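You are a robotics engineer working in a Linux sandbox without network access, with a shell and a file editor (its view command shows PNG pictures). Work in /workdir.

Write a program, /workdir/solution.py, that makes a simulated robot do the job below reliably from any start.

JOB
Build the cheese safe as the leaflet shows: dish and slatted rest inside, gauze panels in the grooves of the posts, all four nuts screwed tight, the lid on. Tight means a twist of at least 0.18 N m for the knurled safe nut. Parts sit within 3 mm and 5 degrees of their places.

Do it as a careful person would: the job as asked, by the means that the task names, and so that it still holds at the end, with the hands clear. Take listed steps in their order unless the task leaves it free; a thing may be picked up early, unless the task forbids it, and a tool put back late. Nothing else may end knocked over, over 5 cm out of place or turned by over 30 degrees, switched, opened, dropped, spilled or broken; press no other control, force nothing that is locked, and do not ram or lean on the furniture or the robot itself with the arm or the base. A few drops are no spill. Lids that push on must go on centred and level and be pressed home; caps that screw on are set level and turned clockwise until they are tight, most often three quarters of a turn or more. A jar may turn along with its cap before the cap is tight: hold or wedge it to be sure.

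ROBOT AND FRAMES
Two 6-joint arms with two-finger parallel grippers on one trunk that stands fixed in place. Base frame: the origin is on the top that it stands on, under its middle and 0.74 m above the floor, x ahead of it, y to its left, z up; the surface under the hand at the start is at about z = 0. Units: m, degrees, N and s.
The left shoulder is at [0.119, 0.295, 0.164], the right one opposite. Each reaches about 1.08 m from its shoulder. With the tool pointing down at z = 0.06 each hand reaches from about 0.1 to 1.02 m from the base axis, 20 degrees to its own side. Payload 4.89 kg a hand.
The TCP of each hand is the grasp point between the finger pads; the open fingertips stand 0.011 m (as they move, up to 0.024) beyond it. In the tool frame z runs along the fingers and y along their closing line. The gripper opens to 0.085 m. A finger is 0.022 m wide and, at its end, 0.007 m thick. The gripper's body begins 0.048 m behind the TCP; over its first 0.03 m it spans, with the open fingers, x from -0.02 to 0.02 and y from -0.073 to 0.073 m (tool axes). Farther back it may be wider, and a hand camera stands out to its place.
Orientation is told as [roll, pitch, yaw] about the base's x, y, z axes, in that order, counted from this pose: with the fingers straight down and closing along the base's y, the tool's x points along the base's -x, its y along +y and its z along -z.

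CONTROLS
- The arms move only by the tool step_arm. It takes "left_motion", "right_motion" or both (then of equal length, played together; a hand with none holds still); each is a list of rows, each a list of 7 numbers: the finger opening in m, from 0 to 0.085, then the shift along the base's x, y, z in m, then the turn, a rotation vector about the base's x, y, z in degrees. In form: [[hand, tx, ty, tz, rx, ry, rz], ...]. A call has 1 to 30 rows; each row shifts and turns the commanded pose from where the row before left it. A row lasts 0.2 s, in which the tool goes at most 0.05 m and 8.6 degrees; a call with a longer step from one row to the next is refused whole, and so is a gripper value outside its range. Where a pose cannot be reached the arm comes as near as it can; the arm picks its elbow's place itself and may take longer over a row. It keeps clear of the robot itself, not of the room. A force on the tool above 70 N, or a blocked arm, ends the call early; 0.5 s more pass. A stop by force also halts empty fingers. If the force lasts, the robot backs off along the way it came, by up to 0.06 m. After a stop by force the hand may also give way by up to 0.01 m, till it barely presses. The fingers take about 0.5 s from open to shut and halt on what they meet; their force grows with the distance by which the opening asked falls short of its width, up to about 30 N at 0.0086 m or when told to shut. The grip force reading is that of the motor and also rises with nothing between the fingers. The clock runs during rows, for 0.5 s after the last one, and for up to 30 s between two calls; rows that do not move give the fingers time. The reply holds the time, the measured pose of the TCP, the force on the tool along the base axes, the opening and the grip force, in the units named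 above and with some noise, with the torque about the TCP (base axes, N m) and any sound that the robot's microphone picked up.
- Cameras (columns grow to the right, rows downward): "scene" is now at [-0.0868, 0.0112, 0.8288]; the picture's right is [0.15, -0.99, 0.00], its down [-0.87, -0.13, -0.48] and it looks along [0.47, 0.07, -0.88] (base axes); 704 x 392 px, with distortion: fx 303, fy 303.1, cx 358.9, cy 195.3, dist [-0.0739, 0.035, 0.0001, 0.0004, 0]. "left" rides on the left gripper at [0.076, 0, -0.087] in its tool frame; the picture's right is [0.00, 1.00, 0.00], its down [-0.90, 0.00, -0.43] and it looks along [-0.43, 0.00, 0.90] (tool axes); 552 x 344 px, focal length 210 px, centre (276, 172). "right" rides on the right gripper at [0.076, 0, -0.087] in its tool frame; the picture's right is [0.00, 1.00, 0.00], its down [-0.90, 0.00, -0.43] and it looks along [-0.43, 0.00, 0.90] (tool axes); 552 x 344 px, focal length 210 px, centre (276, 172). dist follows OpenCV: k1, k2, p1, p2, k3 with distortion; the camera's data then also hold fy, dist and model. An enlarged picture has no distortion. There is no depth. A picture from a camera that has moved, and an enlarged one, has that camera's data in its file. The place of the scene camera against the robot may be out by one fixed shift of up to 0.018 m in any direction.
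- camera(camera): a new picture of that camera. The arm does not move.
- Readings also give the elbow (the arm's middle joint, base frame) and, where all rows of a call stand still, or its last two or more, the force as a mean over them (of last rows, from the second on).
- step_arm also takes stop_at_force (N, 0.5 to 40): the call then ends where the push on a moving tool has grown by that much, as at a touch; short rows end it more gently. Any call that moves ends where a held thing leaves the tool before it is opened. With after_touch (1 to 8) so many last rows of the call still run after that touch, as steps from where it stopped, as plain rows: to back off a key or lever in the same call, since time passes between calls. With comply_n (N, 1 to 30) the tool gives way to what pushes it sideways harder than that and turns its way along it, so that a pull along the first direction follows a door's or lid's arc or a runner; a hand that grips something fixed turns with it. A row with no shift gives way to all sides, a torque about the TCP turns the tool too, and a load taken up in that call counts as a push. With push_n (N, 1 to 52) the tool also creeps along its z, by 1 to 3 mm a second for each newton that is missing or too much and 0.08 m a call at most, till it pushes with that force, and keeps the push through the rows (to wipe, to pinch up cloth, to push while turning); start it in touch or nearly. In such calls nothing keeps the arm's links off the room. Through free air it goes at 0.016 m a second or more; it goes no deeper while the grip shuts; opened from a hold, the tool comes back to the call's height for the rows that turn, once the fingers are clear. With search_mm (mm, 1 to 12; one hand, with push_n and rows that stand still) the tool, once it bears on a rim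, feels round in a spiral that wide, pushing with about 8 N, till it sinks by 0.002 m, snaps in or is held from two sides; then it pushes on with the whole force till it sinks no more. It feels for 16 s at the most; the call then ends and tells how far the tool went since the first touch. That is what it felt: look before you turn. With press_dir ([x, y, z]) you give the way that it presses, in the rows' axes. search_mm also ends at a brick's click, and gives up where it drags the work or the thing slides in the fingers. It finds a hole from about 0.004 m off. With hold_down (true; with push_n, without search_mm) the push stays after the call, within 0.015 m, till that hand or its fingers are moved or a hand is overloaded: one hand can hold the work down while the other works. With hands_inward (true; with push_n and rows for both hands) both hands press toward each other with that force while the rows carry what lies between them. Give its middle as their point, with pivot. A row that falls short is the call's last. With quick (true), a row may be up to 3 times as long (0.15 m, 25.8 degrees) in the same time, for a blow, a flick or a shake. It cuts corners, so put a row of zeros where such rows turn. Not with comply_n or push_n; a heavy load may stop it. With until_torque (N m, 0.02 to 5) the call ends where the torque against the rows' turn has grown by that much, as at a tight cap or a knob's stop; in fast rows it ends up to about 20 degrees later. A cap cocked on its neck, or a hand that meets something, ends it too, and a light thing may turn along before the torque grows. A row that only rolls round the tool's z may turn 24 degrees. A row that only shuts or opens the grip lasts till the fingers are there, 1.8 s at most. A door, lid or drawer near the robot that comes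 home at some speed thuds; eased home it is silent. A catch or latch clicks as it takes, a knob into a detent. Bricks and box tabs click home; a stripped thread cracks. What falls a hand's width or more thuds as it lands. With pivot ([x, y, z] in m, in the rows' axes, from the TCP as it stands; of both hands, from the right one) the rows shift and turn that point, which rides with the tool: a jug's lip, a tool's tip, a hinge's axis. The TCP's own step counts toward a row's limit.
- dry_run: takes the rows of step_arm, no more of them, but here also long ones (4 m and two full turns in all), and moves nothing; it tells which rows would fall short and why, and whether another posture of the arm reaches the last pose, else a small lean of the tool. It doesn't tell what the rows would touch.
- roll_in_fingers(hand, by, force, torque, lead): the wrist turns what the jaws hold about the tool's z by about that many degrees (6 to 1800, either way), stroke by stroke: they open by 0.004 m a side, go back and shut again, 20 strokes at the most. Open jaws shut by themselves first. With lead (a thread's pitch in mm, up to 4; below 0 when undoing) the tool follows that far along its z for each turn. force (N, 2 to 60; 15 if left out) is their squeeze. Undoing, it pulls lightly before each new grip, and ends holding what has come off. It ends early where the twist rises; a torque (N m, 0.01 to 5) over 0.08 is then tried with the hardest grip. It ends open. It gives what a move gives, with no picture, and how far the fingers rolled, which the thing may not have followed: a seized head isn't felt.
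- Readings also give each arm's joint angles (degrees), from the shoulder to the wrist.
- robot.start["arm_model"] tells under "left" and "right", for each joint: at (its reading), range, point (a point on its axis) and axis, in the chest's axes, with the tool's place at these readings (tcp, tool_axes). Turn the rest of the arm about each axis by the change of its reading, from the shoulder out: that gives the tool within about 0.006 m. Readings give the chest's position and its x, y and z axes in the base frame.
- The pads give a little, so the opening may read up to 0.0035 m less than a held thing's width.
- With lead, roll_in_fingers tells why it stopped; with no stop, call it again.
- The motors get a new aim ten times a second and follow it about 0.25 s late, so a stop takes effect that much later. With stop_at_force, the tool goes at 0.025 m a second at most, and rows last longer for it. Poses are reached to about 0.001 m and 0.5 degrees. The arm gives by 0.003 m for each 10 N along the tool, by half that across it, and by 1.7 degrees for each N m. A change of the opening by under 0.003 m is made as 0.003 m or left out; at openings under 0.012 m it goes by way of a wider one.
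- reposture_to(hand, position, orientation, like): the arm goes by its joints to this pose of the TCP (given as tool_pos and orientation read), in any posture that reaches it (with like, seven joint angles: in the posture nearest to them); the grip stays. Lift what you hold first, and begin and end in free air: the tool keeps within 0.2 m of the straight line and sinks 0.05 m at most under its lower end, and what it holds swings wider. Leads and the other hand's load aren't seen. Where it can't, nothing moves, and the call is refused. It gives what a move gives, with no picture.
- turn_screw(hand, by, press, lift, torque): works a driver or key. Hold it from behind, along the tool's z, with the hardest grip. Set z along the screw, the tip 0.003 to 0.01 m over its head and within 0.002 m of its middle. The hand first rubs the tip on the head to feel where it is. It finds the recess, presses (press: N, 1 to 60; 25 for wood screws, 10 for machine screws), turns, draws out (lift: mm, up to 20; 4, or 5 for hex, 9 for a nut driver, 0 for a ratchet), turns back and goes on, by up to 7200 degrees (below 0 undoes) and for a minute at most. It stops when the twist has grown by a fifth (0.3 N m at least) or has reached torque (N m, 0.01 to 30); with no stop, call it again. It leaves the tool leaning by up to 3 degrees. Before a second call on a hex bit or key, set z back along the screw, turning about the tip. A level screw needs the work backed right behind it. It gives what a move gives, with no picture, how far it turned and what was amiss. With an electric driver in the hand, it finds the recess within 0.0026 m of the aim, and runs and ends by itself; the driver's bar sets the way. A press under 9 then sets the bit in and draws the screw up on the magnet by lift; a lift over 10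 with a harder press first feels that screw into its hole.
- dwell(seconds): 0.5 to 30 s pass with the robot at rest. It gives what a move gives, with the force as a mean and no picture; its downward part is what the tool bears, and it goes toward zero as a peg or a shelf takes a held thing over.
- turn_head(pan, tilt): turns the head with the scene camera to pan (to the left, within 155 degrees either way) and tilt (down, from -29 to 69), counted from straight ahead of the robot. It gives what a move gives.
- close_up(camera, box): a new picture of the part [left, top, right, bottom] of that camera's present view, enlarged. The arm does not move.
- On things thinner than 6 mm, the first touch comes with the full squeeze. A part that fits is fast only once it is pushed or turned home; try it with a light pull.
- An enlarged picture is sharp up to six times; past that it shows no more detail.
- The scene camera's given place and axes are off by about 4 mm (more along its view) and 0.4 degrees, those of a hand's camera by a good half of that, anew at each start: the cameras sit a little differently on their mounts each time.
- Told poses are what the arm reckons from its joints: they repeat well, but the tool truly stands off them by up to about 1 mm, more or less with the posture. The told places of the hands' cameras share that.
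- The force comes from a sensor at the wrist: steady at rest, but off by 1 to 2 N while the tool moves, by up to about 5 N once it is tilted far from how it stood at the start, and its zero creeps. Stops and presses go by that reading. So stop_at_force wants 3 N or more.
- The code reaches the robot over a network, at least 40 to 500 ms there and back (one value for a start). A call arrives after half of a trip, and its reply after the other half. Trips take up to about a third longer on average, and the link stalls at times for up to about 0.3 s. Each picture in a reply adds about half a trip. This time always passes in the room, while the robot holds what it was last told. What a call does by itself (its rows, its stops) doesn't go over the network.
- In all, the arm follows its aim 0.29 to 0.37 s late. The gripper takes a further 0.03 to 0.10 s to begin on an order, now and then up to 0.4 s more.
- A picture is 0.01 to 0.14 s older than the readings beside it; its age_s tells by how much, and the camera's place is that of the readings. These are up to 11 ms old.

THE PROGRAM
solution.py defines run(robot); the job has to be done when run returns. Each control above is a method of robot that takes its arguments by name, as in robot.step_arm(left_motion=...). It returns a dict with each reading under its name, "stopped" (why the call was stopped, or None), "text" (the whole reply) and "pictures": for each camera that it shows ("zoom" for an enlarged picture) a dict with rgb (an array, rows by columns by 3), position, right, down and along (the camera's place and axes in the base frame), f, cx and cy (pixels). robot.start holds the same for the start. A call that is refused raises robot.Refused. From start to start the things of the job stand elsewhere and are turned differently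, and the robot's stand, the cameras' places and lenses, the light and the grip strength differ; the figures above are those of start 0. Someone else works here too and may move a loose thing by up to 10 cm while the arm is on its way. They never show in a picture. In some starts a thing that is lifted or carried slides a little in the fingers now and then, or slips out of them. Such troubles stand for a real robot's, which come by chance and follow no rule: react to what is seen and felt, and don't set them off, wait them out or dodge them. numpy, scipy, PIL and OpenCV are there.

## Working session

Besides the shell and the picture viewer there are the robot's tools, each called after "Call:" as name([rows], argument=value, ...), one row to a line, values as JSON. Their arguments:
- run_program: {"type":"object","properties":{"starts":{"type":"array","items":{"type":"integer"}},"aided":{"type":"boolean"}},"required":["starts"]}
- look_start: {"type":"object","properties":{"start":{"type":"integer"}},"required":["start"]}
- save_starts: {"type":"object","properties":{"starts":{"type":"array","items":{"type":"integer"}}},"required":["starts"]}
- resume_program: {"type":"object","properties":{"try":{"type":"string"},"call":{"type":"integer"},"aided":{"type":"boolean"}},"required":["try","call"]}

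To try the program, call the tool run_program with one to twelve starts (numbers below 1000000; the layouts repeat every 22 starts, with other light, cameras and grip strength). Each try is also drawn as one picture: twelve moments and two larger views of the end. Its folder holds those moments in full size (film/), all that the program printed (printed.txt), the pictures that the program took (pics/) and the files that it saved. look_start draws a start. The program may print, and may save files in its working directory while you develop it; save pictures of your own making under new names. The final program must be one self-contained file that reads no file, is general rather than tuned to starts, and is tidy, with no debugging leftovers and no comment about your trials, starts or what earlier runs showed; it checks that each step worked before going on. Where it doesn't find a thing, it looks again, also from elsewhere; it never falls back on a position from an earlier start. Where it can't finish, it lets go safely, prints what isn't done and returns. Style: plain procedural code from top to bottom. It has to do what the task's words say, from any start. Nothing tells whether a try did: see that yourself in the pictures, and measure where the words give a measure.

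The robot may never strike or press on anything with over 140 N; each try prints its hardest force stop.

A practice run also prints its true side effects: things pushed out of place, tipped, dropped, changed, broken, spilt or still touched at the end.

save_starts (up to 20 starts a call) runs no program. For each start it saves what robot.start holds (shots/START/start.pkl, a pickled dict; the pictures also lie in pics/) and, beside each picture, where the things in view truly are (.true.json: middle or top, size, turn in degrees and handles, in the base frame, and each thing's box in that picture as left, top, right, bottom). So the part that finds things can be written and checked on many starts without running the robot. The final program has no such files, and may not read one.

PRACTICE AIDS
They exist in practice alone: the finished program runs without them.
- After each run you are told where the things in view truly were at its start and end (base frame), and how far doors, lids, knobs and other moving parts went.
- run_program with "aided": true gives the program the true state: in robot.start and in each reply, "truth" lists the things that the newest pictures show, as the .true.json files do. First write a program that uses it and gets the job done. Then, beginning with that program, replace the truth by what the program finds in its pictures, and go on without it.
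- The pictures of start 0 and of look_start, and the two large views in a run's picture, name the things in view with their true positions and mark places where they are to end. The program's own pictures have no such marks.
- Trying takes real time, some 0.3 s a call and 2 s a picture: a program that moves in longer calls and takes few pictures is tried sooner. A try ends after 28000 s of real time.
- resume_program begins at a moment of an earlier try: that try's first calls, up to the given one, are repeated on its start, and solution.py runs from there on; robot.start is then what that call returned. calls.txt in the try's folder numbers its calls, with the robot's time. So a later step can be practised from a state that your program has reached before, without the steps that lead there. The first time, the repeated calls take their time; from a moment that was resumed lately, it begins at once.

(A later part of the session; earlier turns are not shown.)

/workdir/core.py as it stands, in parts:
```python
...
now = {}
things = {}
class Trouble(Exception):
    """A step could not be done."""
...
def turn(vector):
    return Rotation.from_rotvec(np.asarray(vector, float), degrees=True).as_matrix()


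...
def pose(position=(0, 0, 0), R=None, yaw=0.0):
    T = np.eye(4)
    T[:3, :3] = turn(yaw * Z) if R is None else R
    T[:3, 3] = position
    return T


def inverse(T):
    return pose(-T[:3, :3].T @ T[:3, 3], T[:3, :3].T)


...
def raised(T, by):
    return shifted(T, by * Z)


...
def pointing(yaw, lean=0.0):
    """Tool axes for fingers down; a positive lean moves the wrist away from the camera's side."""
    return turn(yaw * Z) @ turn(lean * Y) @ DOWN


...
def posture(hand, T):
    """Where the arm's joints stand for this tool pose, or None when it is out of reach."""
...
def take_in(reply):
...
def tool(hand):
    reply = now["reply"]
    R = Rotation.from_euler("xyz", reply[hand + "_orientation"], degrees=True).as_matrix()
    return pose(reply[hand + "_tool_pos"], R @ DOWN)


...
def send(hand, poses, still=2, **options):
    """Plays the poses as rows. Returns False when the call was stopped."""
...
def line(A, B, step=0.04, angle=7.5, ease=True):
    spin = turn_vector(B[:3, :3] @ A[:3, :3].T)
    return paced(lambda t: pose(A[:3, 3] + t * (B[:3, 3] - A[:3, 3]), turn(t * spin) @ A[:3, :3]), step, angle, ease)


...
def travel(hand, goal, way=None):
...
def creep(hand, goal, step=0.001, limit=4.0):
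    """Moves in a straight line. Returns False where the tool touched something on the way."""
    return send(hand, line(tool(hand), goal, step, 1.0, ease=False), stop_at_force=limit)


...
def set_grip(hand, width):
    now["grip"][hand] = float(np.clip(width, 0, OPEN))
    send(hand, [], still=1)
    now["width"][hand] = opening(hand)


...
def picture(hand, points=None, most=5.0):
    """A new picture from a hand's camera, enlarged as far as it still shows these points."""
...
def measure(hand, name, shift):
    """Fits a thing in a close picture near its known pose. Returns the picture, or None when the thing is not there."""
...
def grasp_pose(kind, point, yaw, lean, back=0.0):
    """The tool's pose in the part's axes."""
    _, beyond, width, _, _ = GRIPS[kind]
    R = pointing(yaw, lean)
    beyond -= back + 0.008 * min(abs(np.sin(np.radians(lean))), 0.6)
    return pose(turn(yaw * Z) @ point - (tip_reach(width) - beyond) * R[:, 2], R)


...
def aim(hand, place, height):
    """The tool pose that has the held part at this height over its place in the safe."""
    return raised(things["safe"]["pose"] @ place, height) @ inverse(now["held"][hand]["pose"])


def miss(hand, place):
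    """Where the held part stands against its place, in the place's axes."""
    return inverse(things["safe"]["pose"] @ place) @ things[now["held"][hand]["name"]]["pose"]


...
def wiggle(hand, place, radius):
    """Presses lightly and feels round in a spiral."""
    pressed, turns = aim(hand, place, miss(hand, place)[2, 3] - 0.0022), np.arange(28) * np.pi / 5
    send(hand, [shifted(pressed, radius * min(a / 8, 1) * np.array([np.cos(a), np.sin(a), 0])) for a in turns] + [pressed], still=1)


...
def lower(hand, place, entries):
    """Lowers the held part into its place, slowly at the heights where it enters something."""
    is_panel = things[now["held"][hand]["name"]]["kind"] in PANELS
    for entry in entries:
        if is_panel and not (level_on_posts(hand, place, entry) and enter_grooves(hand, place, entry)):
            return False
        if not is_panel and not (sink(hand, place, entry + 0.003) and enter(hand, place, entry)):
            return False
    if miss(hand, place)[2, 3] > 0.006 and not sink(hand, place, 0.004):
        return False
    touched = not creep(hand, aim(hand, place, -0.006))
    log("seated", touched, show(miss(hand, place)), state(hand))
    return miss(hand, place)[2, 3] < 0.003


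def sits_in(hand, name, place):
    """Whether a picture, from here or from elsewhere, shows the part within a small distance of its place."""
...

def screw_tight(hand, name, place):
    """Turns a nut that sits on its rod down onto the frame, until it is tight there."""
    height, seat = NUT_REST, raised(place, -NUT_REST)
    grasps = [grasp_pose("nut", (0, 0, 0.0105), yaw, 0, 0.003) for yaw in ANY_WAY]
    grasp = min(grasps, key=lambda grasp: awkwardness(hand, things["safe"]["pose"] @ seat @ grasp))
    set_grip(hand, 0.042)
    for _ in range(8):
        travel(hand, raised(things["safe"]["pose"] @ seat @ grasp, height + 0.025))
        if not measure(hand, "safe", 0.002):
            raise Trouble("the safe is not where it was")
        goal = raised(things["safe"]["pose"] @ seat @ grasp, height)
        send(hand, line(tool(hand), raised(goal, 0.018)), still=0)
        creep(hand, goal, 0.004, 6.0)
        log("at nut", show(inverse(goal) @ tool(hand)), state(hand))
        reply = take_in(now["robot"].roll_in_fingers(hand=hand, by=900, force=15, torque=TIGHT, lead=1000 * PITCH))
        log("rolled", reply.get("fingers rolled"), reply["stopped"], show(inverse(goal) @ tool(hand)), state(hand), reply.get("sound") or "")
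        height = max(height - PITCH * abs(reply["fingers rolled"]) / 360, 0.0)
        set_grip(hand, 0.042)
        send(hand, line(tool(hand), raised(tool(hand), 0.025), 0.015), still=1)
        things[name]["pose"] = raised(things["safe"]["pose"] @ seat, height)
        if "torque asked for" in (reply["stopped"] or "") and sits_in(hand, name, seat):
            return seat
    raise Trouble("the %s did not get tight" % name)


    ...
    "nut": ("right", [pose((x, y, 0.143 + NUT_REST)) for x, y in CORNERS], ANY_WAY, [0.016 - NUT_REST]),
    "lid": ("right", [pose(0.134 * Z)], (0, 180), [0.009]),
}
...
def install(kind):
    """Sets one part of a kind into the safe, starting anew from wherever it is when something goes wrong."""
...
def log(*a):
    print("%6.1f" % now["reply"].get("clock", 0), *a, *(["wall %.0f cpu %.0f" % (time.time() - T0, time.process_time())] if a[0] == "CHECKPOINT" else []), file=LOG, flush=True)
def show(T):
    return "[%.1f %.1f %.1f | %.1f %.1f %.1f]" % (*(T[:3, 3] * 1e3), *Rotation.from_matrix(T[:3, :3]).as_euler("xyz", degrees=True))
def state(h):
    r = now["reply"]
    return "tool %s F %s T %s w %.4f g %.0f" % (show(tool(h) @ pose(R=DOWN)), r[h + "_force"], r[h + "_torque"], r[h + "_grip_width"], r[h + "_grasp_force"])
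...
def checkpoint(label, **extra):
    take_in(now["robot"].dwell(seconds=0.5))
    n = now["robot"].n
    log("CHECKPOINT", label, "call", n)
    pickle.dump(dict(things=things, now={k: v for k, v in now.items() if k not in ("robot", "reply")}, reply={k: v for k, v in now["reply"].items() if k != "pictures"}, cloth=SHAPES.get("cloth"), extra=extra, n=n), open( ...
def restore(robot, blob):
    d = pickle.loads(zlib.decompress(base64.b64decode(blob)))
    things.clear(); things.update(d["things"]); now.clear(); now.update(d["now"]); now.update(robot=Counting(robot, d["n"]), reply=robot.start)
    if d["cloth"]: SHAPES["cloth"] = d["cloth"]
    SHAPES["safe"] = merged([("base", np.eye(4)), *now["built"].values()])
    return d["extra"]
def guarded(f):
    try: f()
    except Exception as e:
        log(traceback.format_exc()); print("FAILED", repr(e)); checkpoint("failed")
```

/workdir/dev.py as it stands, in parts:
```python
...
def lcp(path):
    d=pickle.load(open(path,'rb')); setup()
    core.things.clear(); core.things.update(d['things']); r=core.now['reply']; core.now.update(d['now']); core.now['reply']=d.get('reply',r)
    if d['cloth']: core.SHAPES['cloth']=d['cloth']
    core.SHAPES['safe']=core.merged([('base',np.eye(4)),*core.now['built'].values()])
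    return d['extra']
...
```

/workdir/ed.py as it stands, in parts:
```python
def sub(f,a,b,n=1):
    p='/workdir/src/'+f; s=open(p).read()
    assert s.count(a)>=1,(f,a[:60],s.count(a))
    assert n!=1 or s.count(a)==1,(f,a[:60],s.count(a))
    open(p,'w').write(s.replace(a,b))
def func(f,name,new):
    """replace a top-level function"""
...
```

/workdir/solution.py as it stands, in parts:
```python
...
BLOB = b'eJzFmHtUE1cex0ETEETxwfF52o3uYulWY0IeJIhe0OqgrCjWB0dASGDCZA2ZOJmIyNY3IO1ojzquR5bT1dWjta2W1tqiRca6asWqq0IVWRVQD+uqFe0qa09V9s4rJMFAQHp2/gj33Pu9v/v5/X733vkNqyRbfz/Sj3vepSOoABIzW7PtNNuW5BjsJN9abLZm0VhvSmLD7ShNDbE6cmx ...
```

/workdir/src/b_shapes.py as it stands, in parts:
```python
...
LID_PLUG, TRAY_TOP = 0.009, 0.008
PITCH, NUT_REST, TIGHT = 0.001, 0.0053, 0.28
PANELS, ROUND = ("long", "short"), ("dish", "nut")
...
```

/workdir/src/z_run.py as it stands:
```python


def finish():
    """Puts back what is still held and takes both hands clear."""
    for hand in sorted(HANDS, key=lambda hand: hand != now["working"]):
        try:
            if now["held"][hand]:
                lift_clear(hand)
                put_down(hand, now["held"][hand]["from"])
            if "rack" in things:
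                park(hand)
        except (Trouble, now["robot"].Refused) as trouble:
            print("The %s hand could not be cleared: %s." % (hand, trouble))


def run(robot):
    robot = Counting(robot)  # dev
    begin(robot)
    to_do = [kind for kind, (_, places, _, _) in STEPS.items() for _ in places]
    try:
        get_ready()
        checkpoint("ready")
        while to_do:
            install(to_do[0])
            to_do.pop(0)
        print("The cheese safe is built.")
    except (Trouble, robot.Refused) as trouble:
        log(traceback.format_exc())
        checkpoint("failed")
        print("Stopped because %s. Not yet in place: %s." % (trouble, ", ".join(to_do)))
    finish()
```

View /workdir/runs/024_start147/film.png

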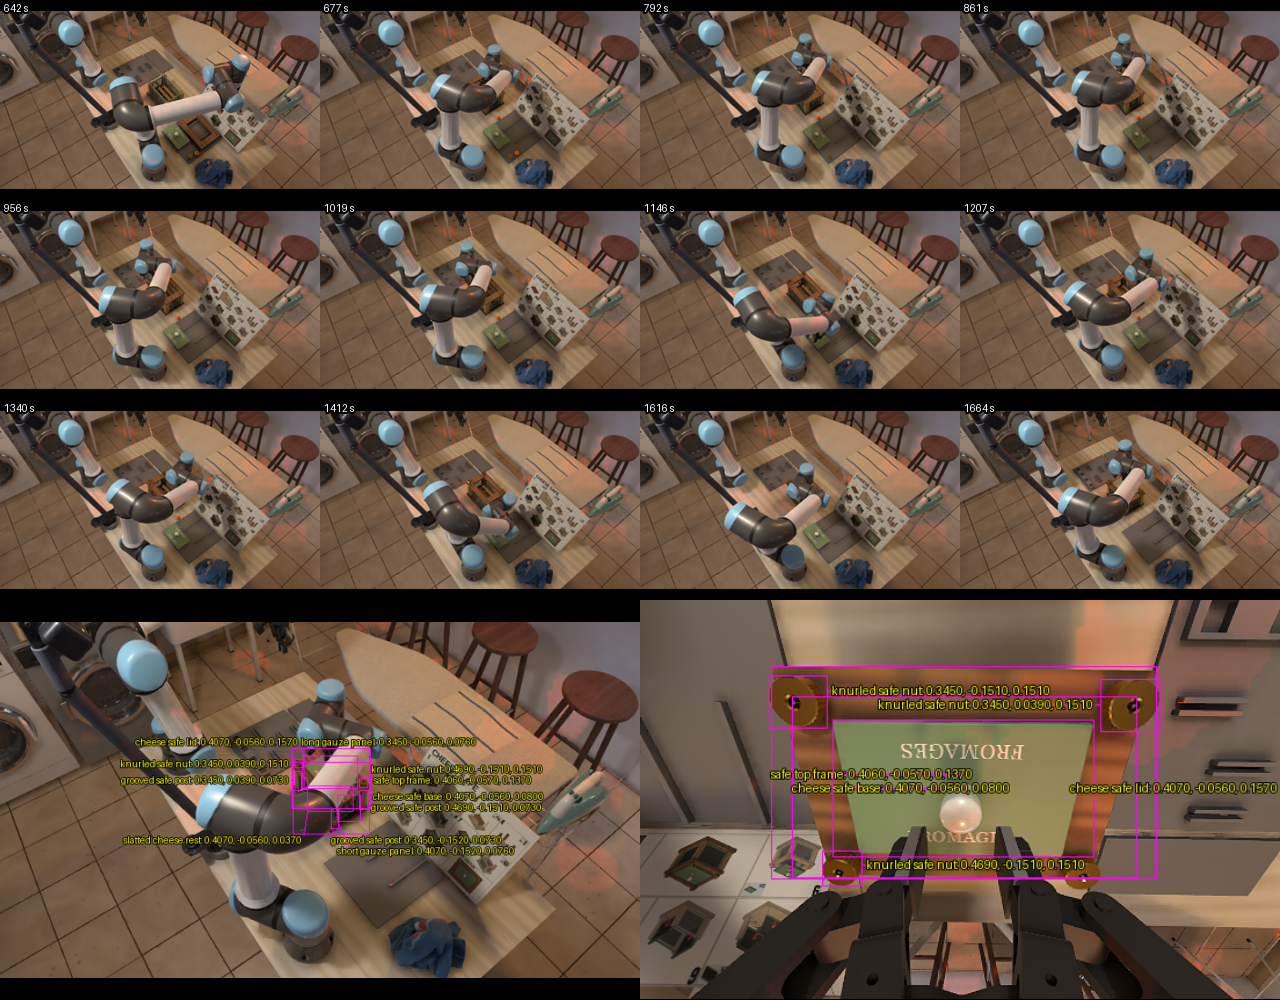

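```bash
cd /workdir && python3 - <<'EOF'
from ed import *
func('f_hand.py','screw_tight','''
def spin_down(hand, strokes):
    """Runs a loose nut down its rod in long strokes of the wrist, ending early where it turns stiffly."""
    for _ in range(strokes):
        roll, wide = (STROKE / 13 * tool(hand)[:3, 2]).tolist(), now["grip"][hand]
        forth = [[0.024, 0, 0, 0, 0, 0, 0], [0.024, 0, 0, -0.001, 0, 0, 0]] + [[0.024, 0, 0, 0, *roll]] * 13
        back = [[wide, 0, 0, 0, 0, 0, 0], [wide, 0, 0, 0.001, 0, 0, 0]] + [[wide, 0, 0, 0, *(-np.array(roll)).tolist()]] * 13
        stiff = take_in(now["robot"].step_arm(**{hand + "_motion": forth}, until_torque=0.12))["stopped"]
        log("stroke", stiff, state(hand))
        if stiff:
            return
        take_in(now["robot"].step_arm(**{hand + "_motion": back}))


def round_nut(hand, seat, roll):
    """Brings the open fingers down round the nut on a rod, with the arm's last joint at this angle."""
    set_grip(hand, 0.036)
    grasps = [grasp_pose("nut", (0, 0, 0.0105), yaw, 0, 0.004) for yaw in range(0, 360, 4)]
    grasp = min(grasps, key=lambda grasp: abs(posture(hand, things["safe"]["pose"] @ seat @ grasp)["roll"] - roll))
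    travel(hand, raised(things["safe"]["pose"] @ seat @ grasp, 0.03))
    if not measure(hand, "safe", 0.002):
        raise Trouble("the safe is not where it was")
    goal = things["safe"]["pose"] @ seat @ grasp
    send(hand, line(tool(hand), raised(goal, 0.022)), still=0)
    creep(hand, goal, 0.004, 6.0)
    log("at nut", show(inverse(goal) @ tool(hand)), state(hand))


def screw_tight(hand, name, place):
    """Turns a nut that sits on its rod down onto the frame, until it is tight there. Returns its place."""
    seat = raised(place, -NUT_REST)
    round_nut(hand, seat, STROKE / 2)
    spin_down(hand, 6)
    for _ in range(5):
        reply = take_in(now["robot"].roll_in_fingers(hand=hand, by=900, force=15, torque=TIGHT, lead=1000 * PITCH))
        log("rolled", reply.get("fingers rolled"), reply["stopped"], state(hand), reply.get("sound") or "")
        set_grip(hand, 0.04)
        send(hand, line(tool(hand), raised(tool(hand), 0.025), 0.015), still=1)
        if "torque asked for" in (reply["stopped"] or "") and sits_in(hand, name, seat):
            return seat
        round_nut(hand, seat, 0)
    raise Trouble("the %s did not get tight" % name)
''')
sub('b_shapes.py','PITCH, NUT_REST, TIGHT = 0.001, 0.0053, 0.28','PITCH, NUT_REST, TIGHT, STROKE = 0.001, 0.0053, 0.28, 310.0')
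sub('g_steps.py','[pose(0.134 * Z)], (0, 180), [0.009]','[pose(0.135 * Z)], (0, 180), [0.008]')
sub('f_hand.py','''    touched = not creep(hand, aim(hand, place, -0.006))
    log("seated", touched, show(miss(hand, place)), state(hand))
    return miss(hand, place)[2, 3] < 0.003
''','''    for limit in (4.0, 8.0):
        creep(hand, aim(hand, place, -0.006), limit=limit)
        log("seated", show(miss(hand, place)), state(hand))
        if miss(hand, place)[2, 3] < 0.003:
            return True
        wiggle(hand, place, 0.0015)
    return False
''')
s=open('/workdir/exp/devlog.py').read()
s=s.replace('    take_in(now["robot"].dwell(seconds=0.5))\n','').replace('reply=robot.start)','reply=d["reply"])')
open('/workdir/exp/devlog.py','w').write(s)
EOF
cat > exp/n3.py <<'EOF'
def run(robot):
    ex = restore(robot, BLOB)
    things["furniture"]["pose"] = pose(things["tray"]["pose"][:3, 3] + (0.335, 0.335, 0))
    now["working"] = "right"
    for n in [n for n in things if n.startswith("brass")]: things["nut" + n[5:]] = things.pop(n)
    def body():
        for kind in ["frame", "nut"]:
            install(kind)
        hand = "right"
        seat = list(now["built"].values())[-1][1]
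        picture(hand); log([t for t in now["robot"].last["truth"] if "nut" in t["name"]])
        for tq in (0.2, 0.4, 0.6, 0.9):
            if tq == 0.2: round_nut(hand, seat, 0)
            r = take_in(now["robot"].roll_in_fingers(hand=hand, by=60, force=15, torque=tq, lead=1.0))
            log(tq, r["fingers rolled"], r["stopped"], r.get("sound"), state(hand))
            picture(hand); log([(t["yaw"], t["centre"]) for t in now["robot"].last["truth"] if t["name"] == "cheese safe base" or "nut" in t["name"] and t["centre"][2] > 0.1])
    guarded(body)
EOF
CP=runs/019_start147/cp_392.pkl ./build.sh exp/n3.py; python3 - <<'EOF'
import sys; sys.path.insert(0,'/workdir')
import os; os.chdir('/workdir')
from dev import *
from core import *
lcp('runs/024_start147/cp_684.pkl')
T=pose((.4,0,.17),pointing(0)); print(posture('right',T)['roll'], posture('right',pose((.4,0,.17),turn(10*T[:3,2])@T[:3,:3]))['roll'])
EOF
```

```text
-36.65110569971068 -46.65110569971068
```

```bash
cd /workdir && ls && ls src exp runs && wc -l src/*.py && cat build.sh && cat exp/n3.py
```

```text
__pycache__
build.sh
core.py
core0.py
dev.py
ed.py
exp
lg.sh
lib0.py
mont.py
nuts_tab.py
pics
reach_nuts.py
runs
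shots
solution.py
src
src_018
src_022
start0
t1.py
t10.py
t11.py
t12.py
t2.py
t3.py
t4.py
t5.py
t6.py
t7.py
t8.py
t9.py
t_col.py
tab.py
v
why.py
exp:
c1.py
devlog.py
fine.py
n1.py
n2.py
n3.py
p1.py
s1.py
survey0.py
survey1.py
t1.py

runs:
002_start1
004_start0
005_start0
006_start0
007_start11
007_start14
007_start15
007_start17
007_start19
007_start2
007_start21
007_start4
007_start6
007_start8
008_start0
009_start110
009_start111
009_start112
009_start113
009_start114
009_start115
009_start116
009_start117
009_start118
009_start119
009_start120
010_start121
010_start122
011_start121
011_start122
012_start121
012_start122
012_start123
013_start121
014_start121
014_start124
014_start125
014_start126
015_start121
015_start122
015_start124
015_start125
015_start127
015_start128
016_start121
017_start121
018_start121
018_start122
018_start124
018_start125
018_start126
018_start127
018_start128
019_start132
019_start134
019_start135
019_start136
019_start137
019_start140
019_start142
019_start145
019_start146
019_start147
019_start150
019_start153
020_start147
021_start147
022_start154
022_start155
022_start156
022_start158
022_start160
022_start162
022_start163
022_start168
022_start169
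022_start170
022_start173
023_start170
024_start147

src:
a_head.py
b_shapes.py
c_arm.py
d_see.py
e_find.py
f_hand.py
g_steps.py
z_run.py
   96 src/a_head.py
  172 src/b_shapes.py
  317 src/c_arm.py
  439 src/d_see.py
  228 src/e_find.py
  342 src/f_hand.py
  210 src/g_steps.py
   31 src/z_run.py
 1835 total
#!/bin/bash
# usage: build.sh [experiment file]; with CP=path/to/cp.pkl the state is embedded as BLOB. Without arguments: final file.
cat src/[a-y]_*.py > core0.py
cat core0.py exp/devlog.py | sed 's/^LOG = open("log.txt", "w")/import sys; LOG = sys.stdout/' > core.py
if [ -n "$1" ]; then
  cat core0.py exp/devlog.py "$@" > solution.py
  if [ -n "$CP" ]; then python3 -c "
import sys,base64,zlib
print('BLOB = %r' % base64.b64encode(zlib.compress(open('$CP','rb').read())))" >> solution.py; fi
else cat core0.py src/z_run.py | grep -v -E '^\s*(log|checkpoint)\(|# dev$' > solution.py; fi
python3 -m py_compile solution.py
def run(robot):
    ex = restore(robot, BLOB)
    things["furniture"]["pose"] = pose(things["tray"]["pose"][:3, 3] + (0.335, 0.335, 0))
    now["working"] = "right"
    for n in [n for n in things if n.startswith("brass")]: things["nut" + n[5:]] = things.pop(n)
    def body():
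        for kind in ["frame", "nut"]:
            install(kind)
        hand = "right"
        seat = list(now["built"].values())[-1][1]
        picture(hand); log([t for t in now["robot"].last["truth"] if "nut" in t["name"]])
        for tq in (0.2, 0.4, 0.6, 0.9):
            if tq == 0.2: round_nut(hand, seat, 0)
            r = take_in(now["robot"].roll_in_fingers(hand=hand, by=60, force=15, torque=tq, lead=1.0))
            log(tq, r["fingers rolled"], r["stopped"], r.get("sound"), state(hand))
            picture(hand); log([(t["yaw"], t["centre"]) for t in now["robot"].last["truth"] if t["name"] == "cheese safe base" or "nut" in t["name"] and t["centre"][2] > 0.1])
    guarded(body)
```

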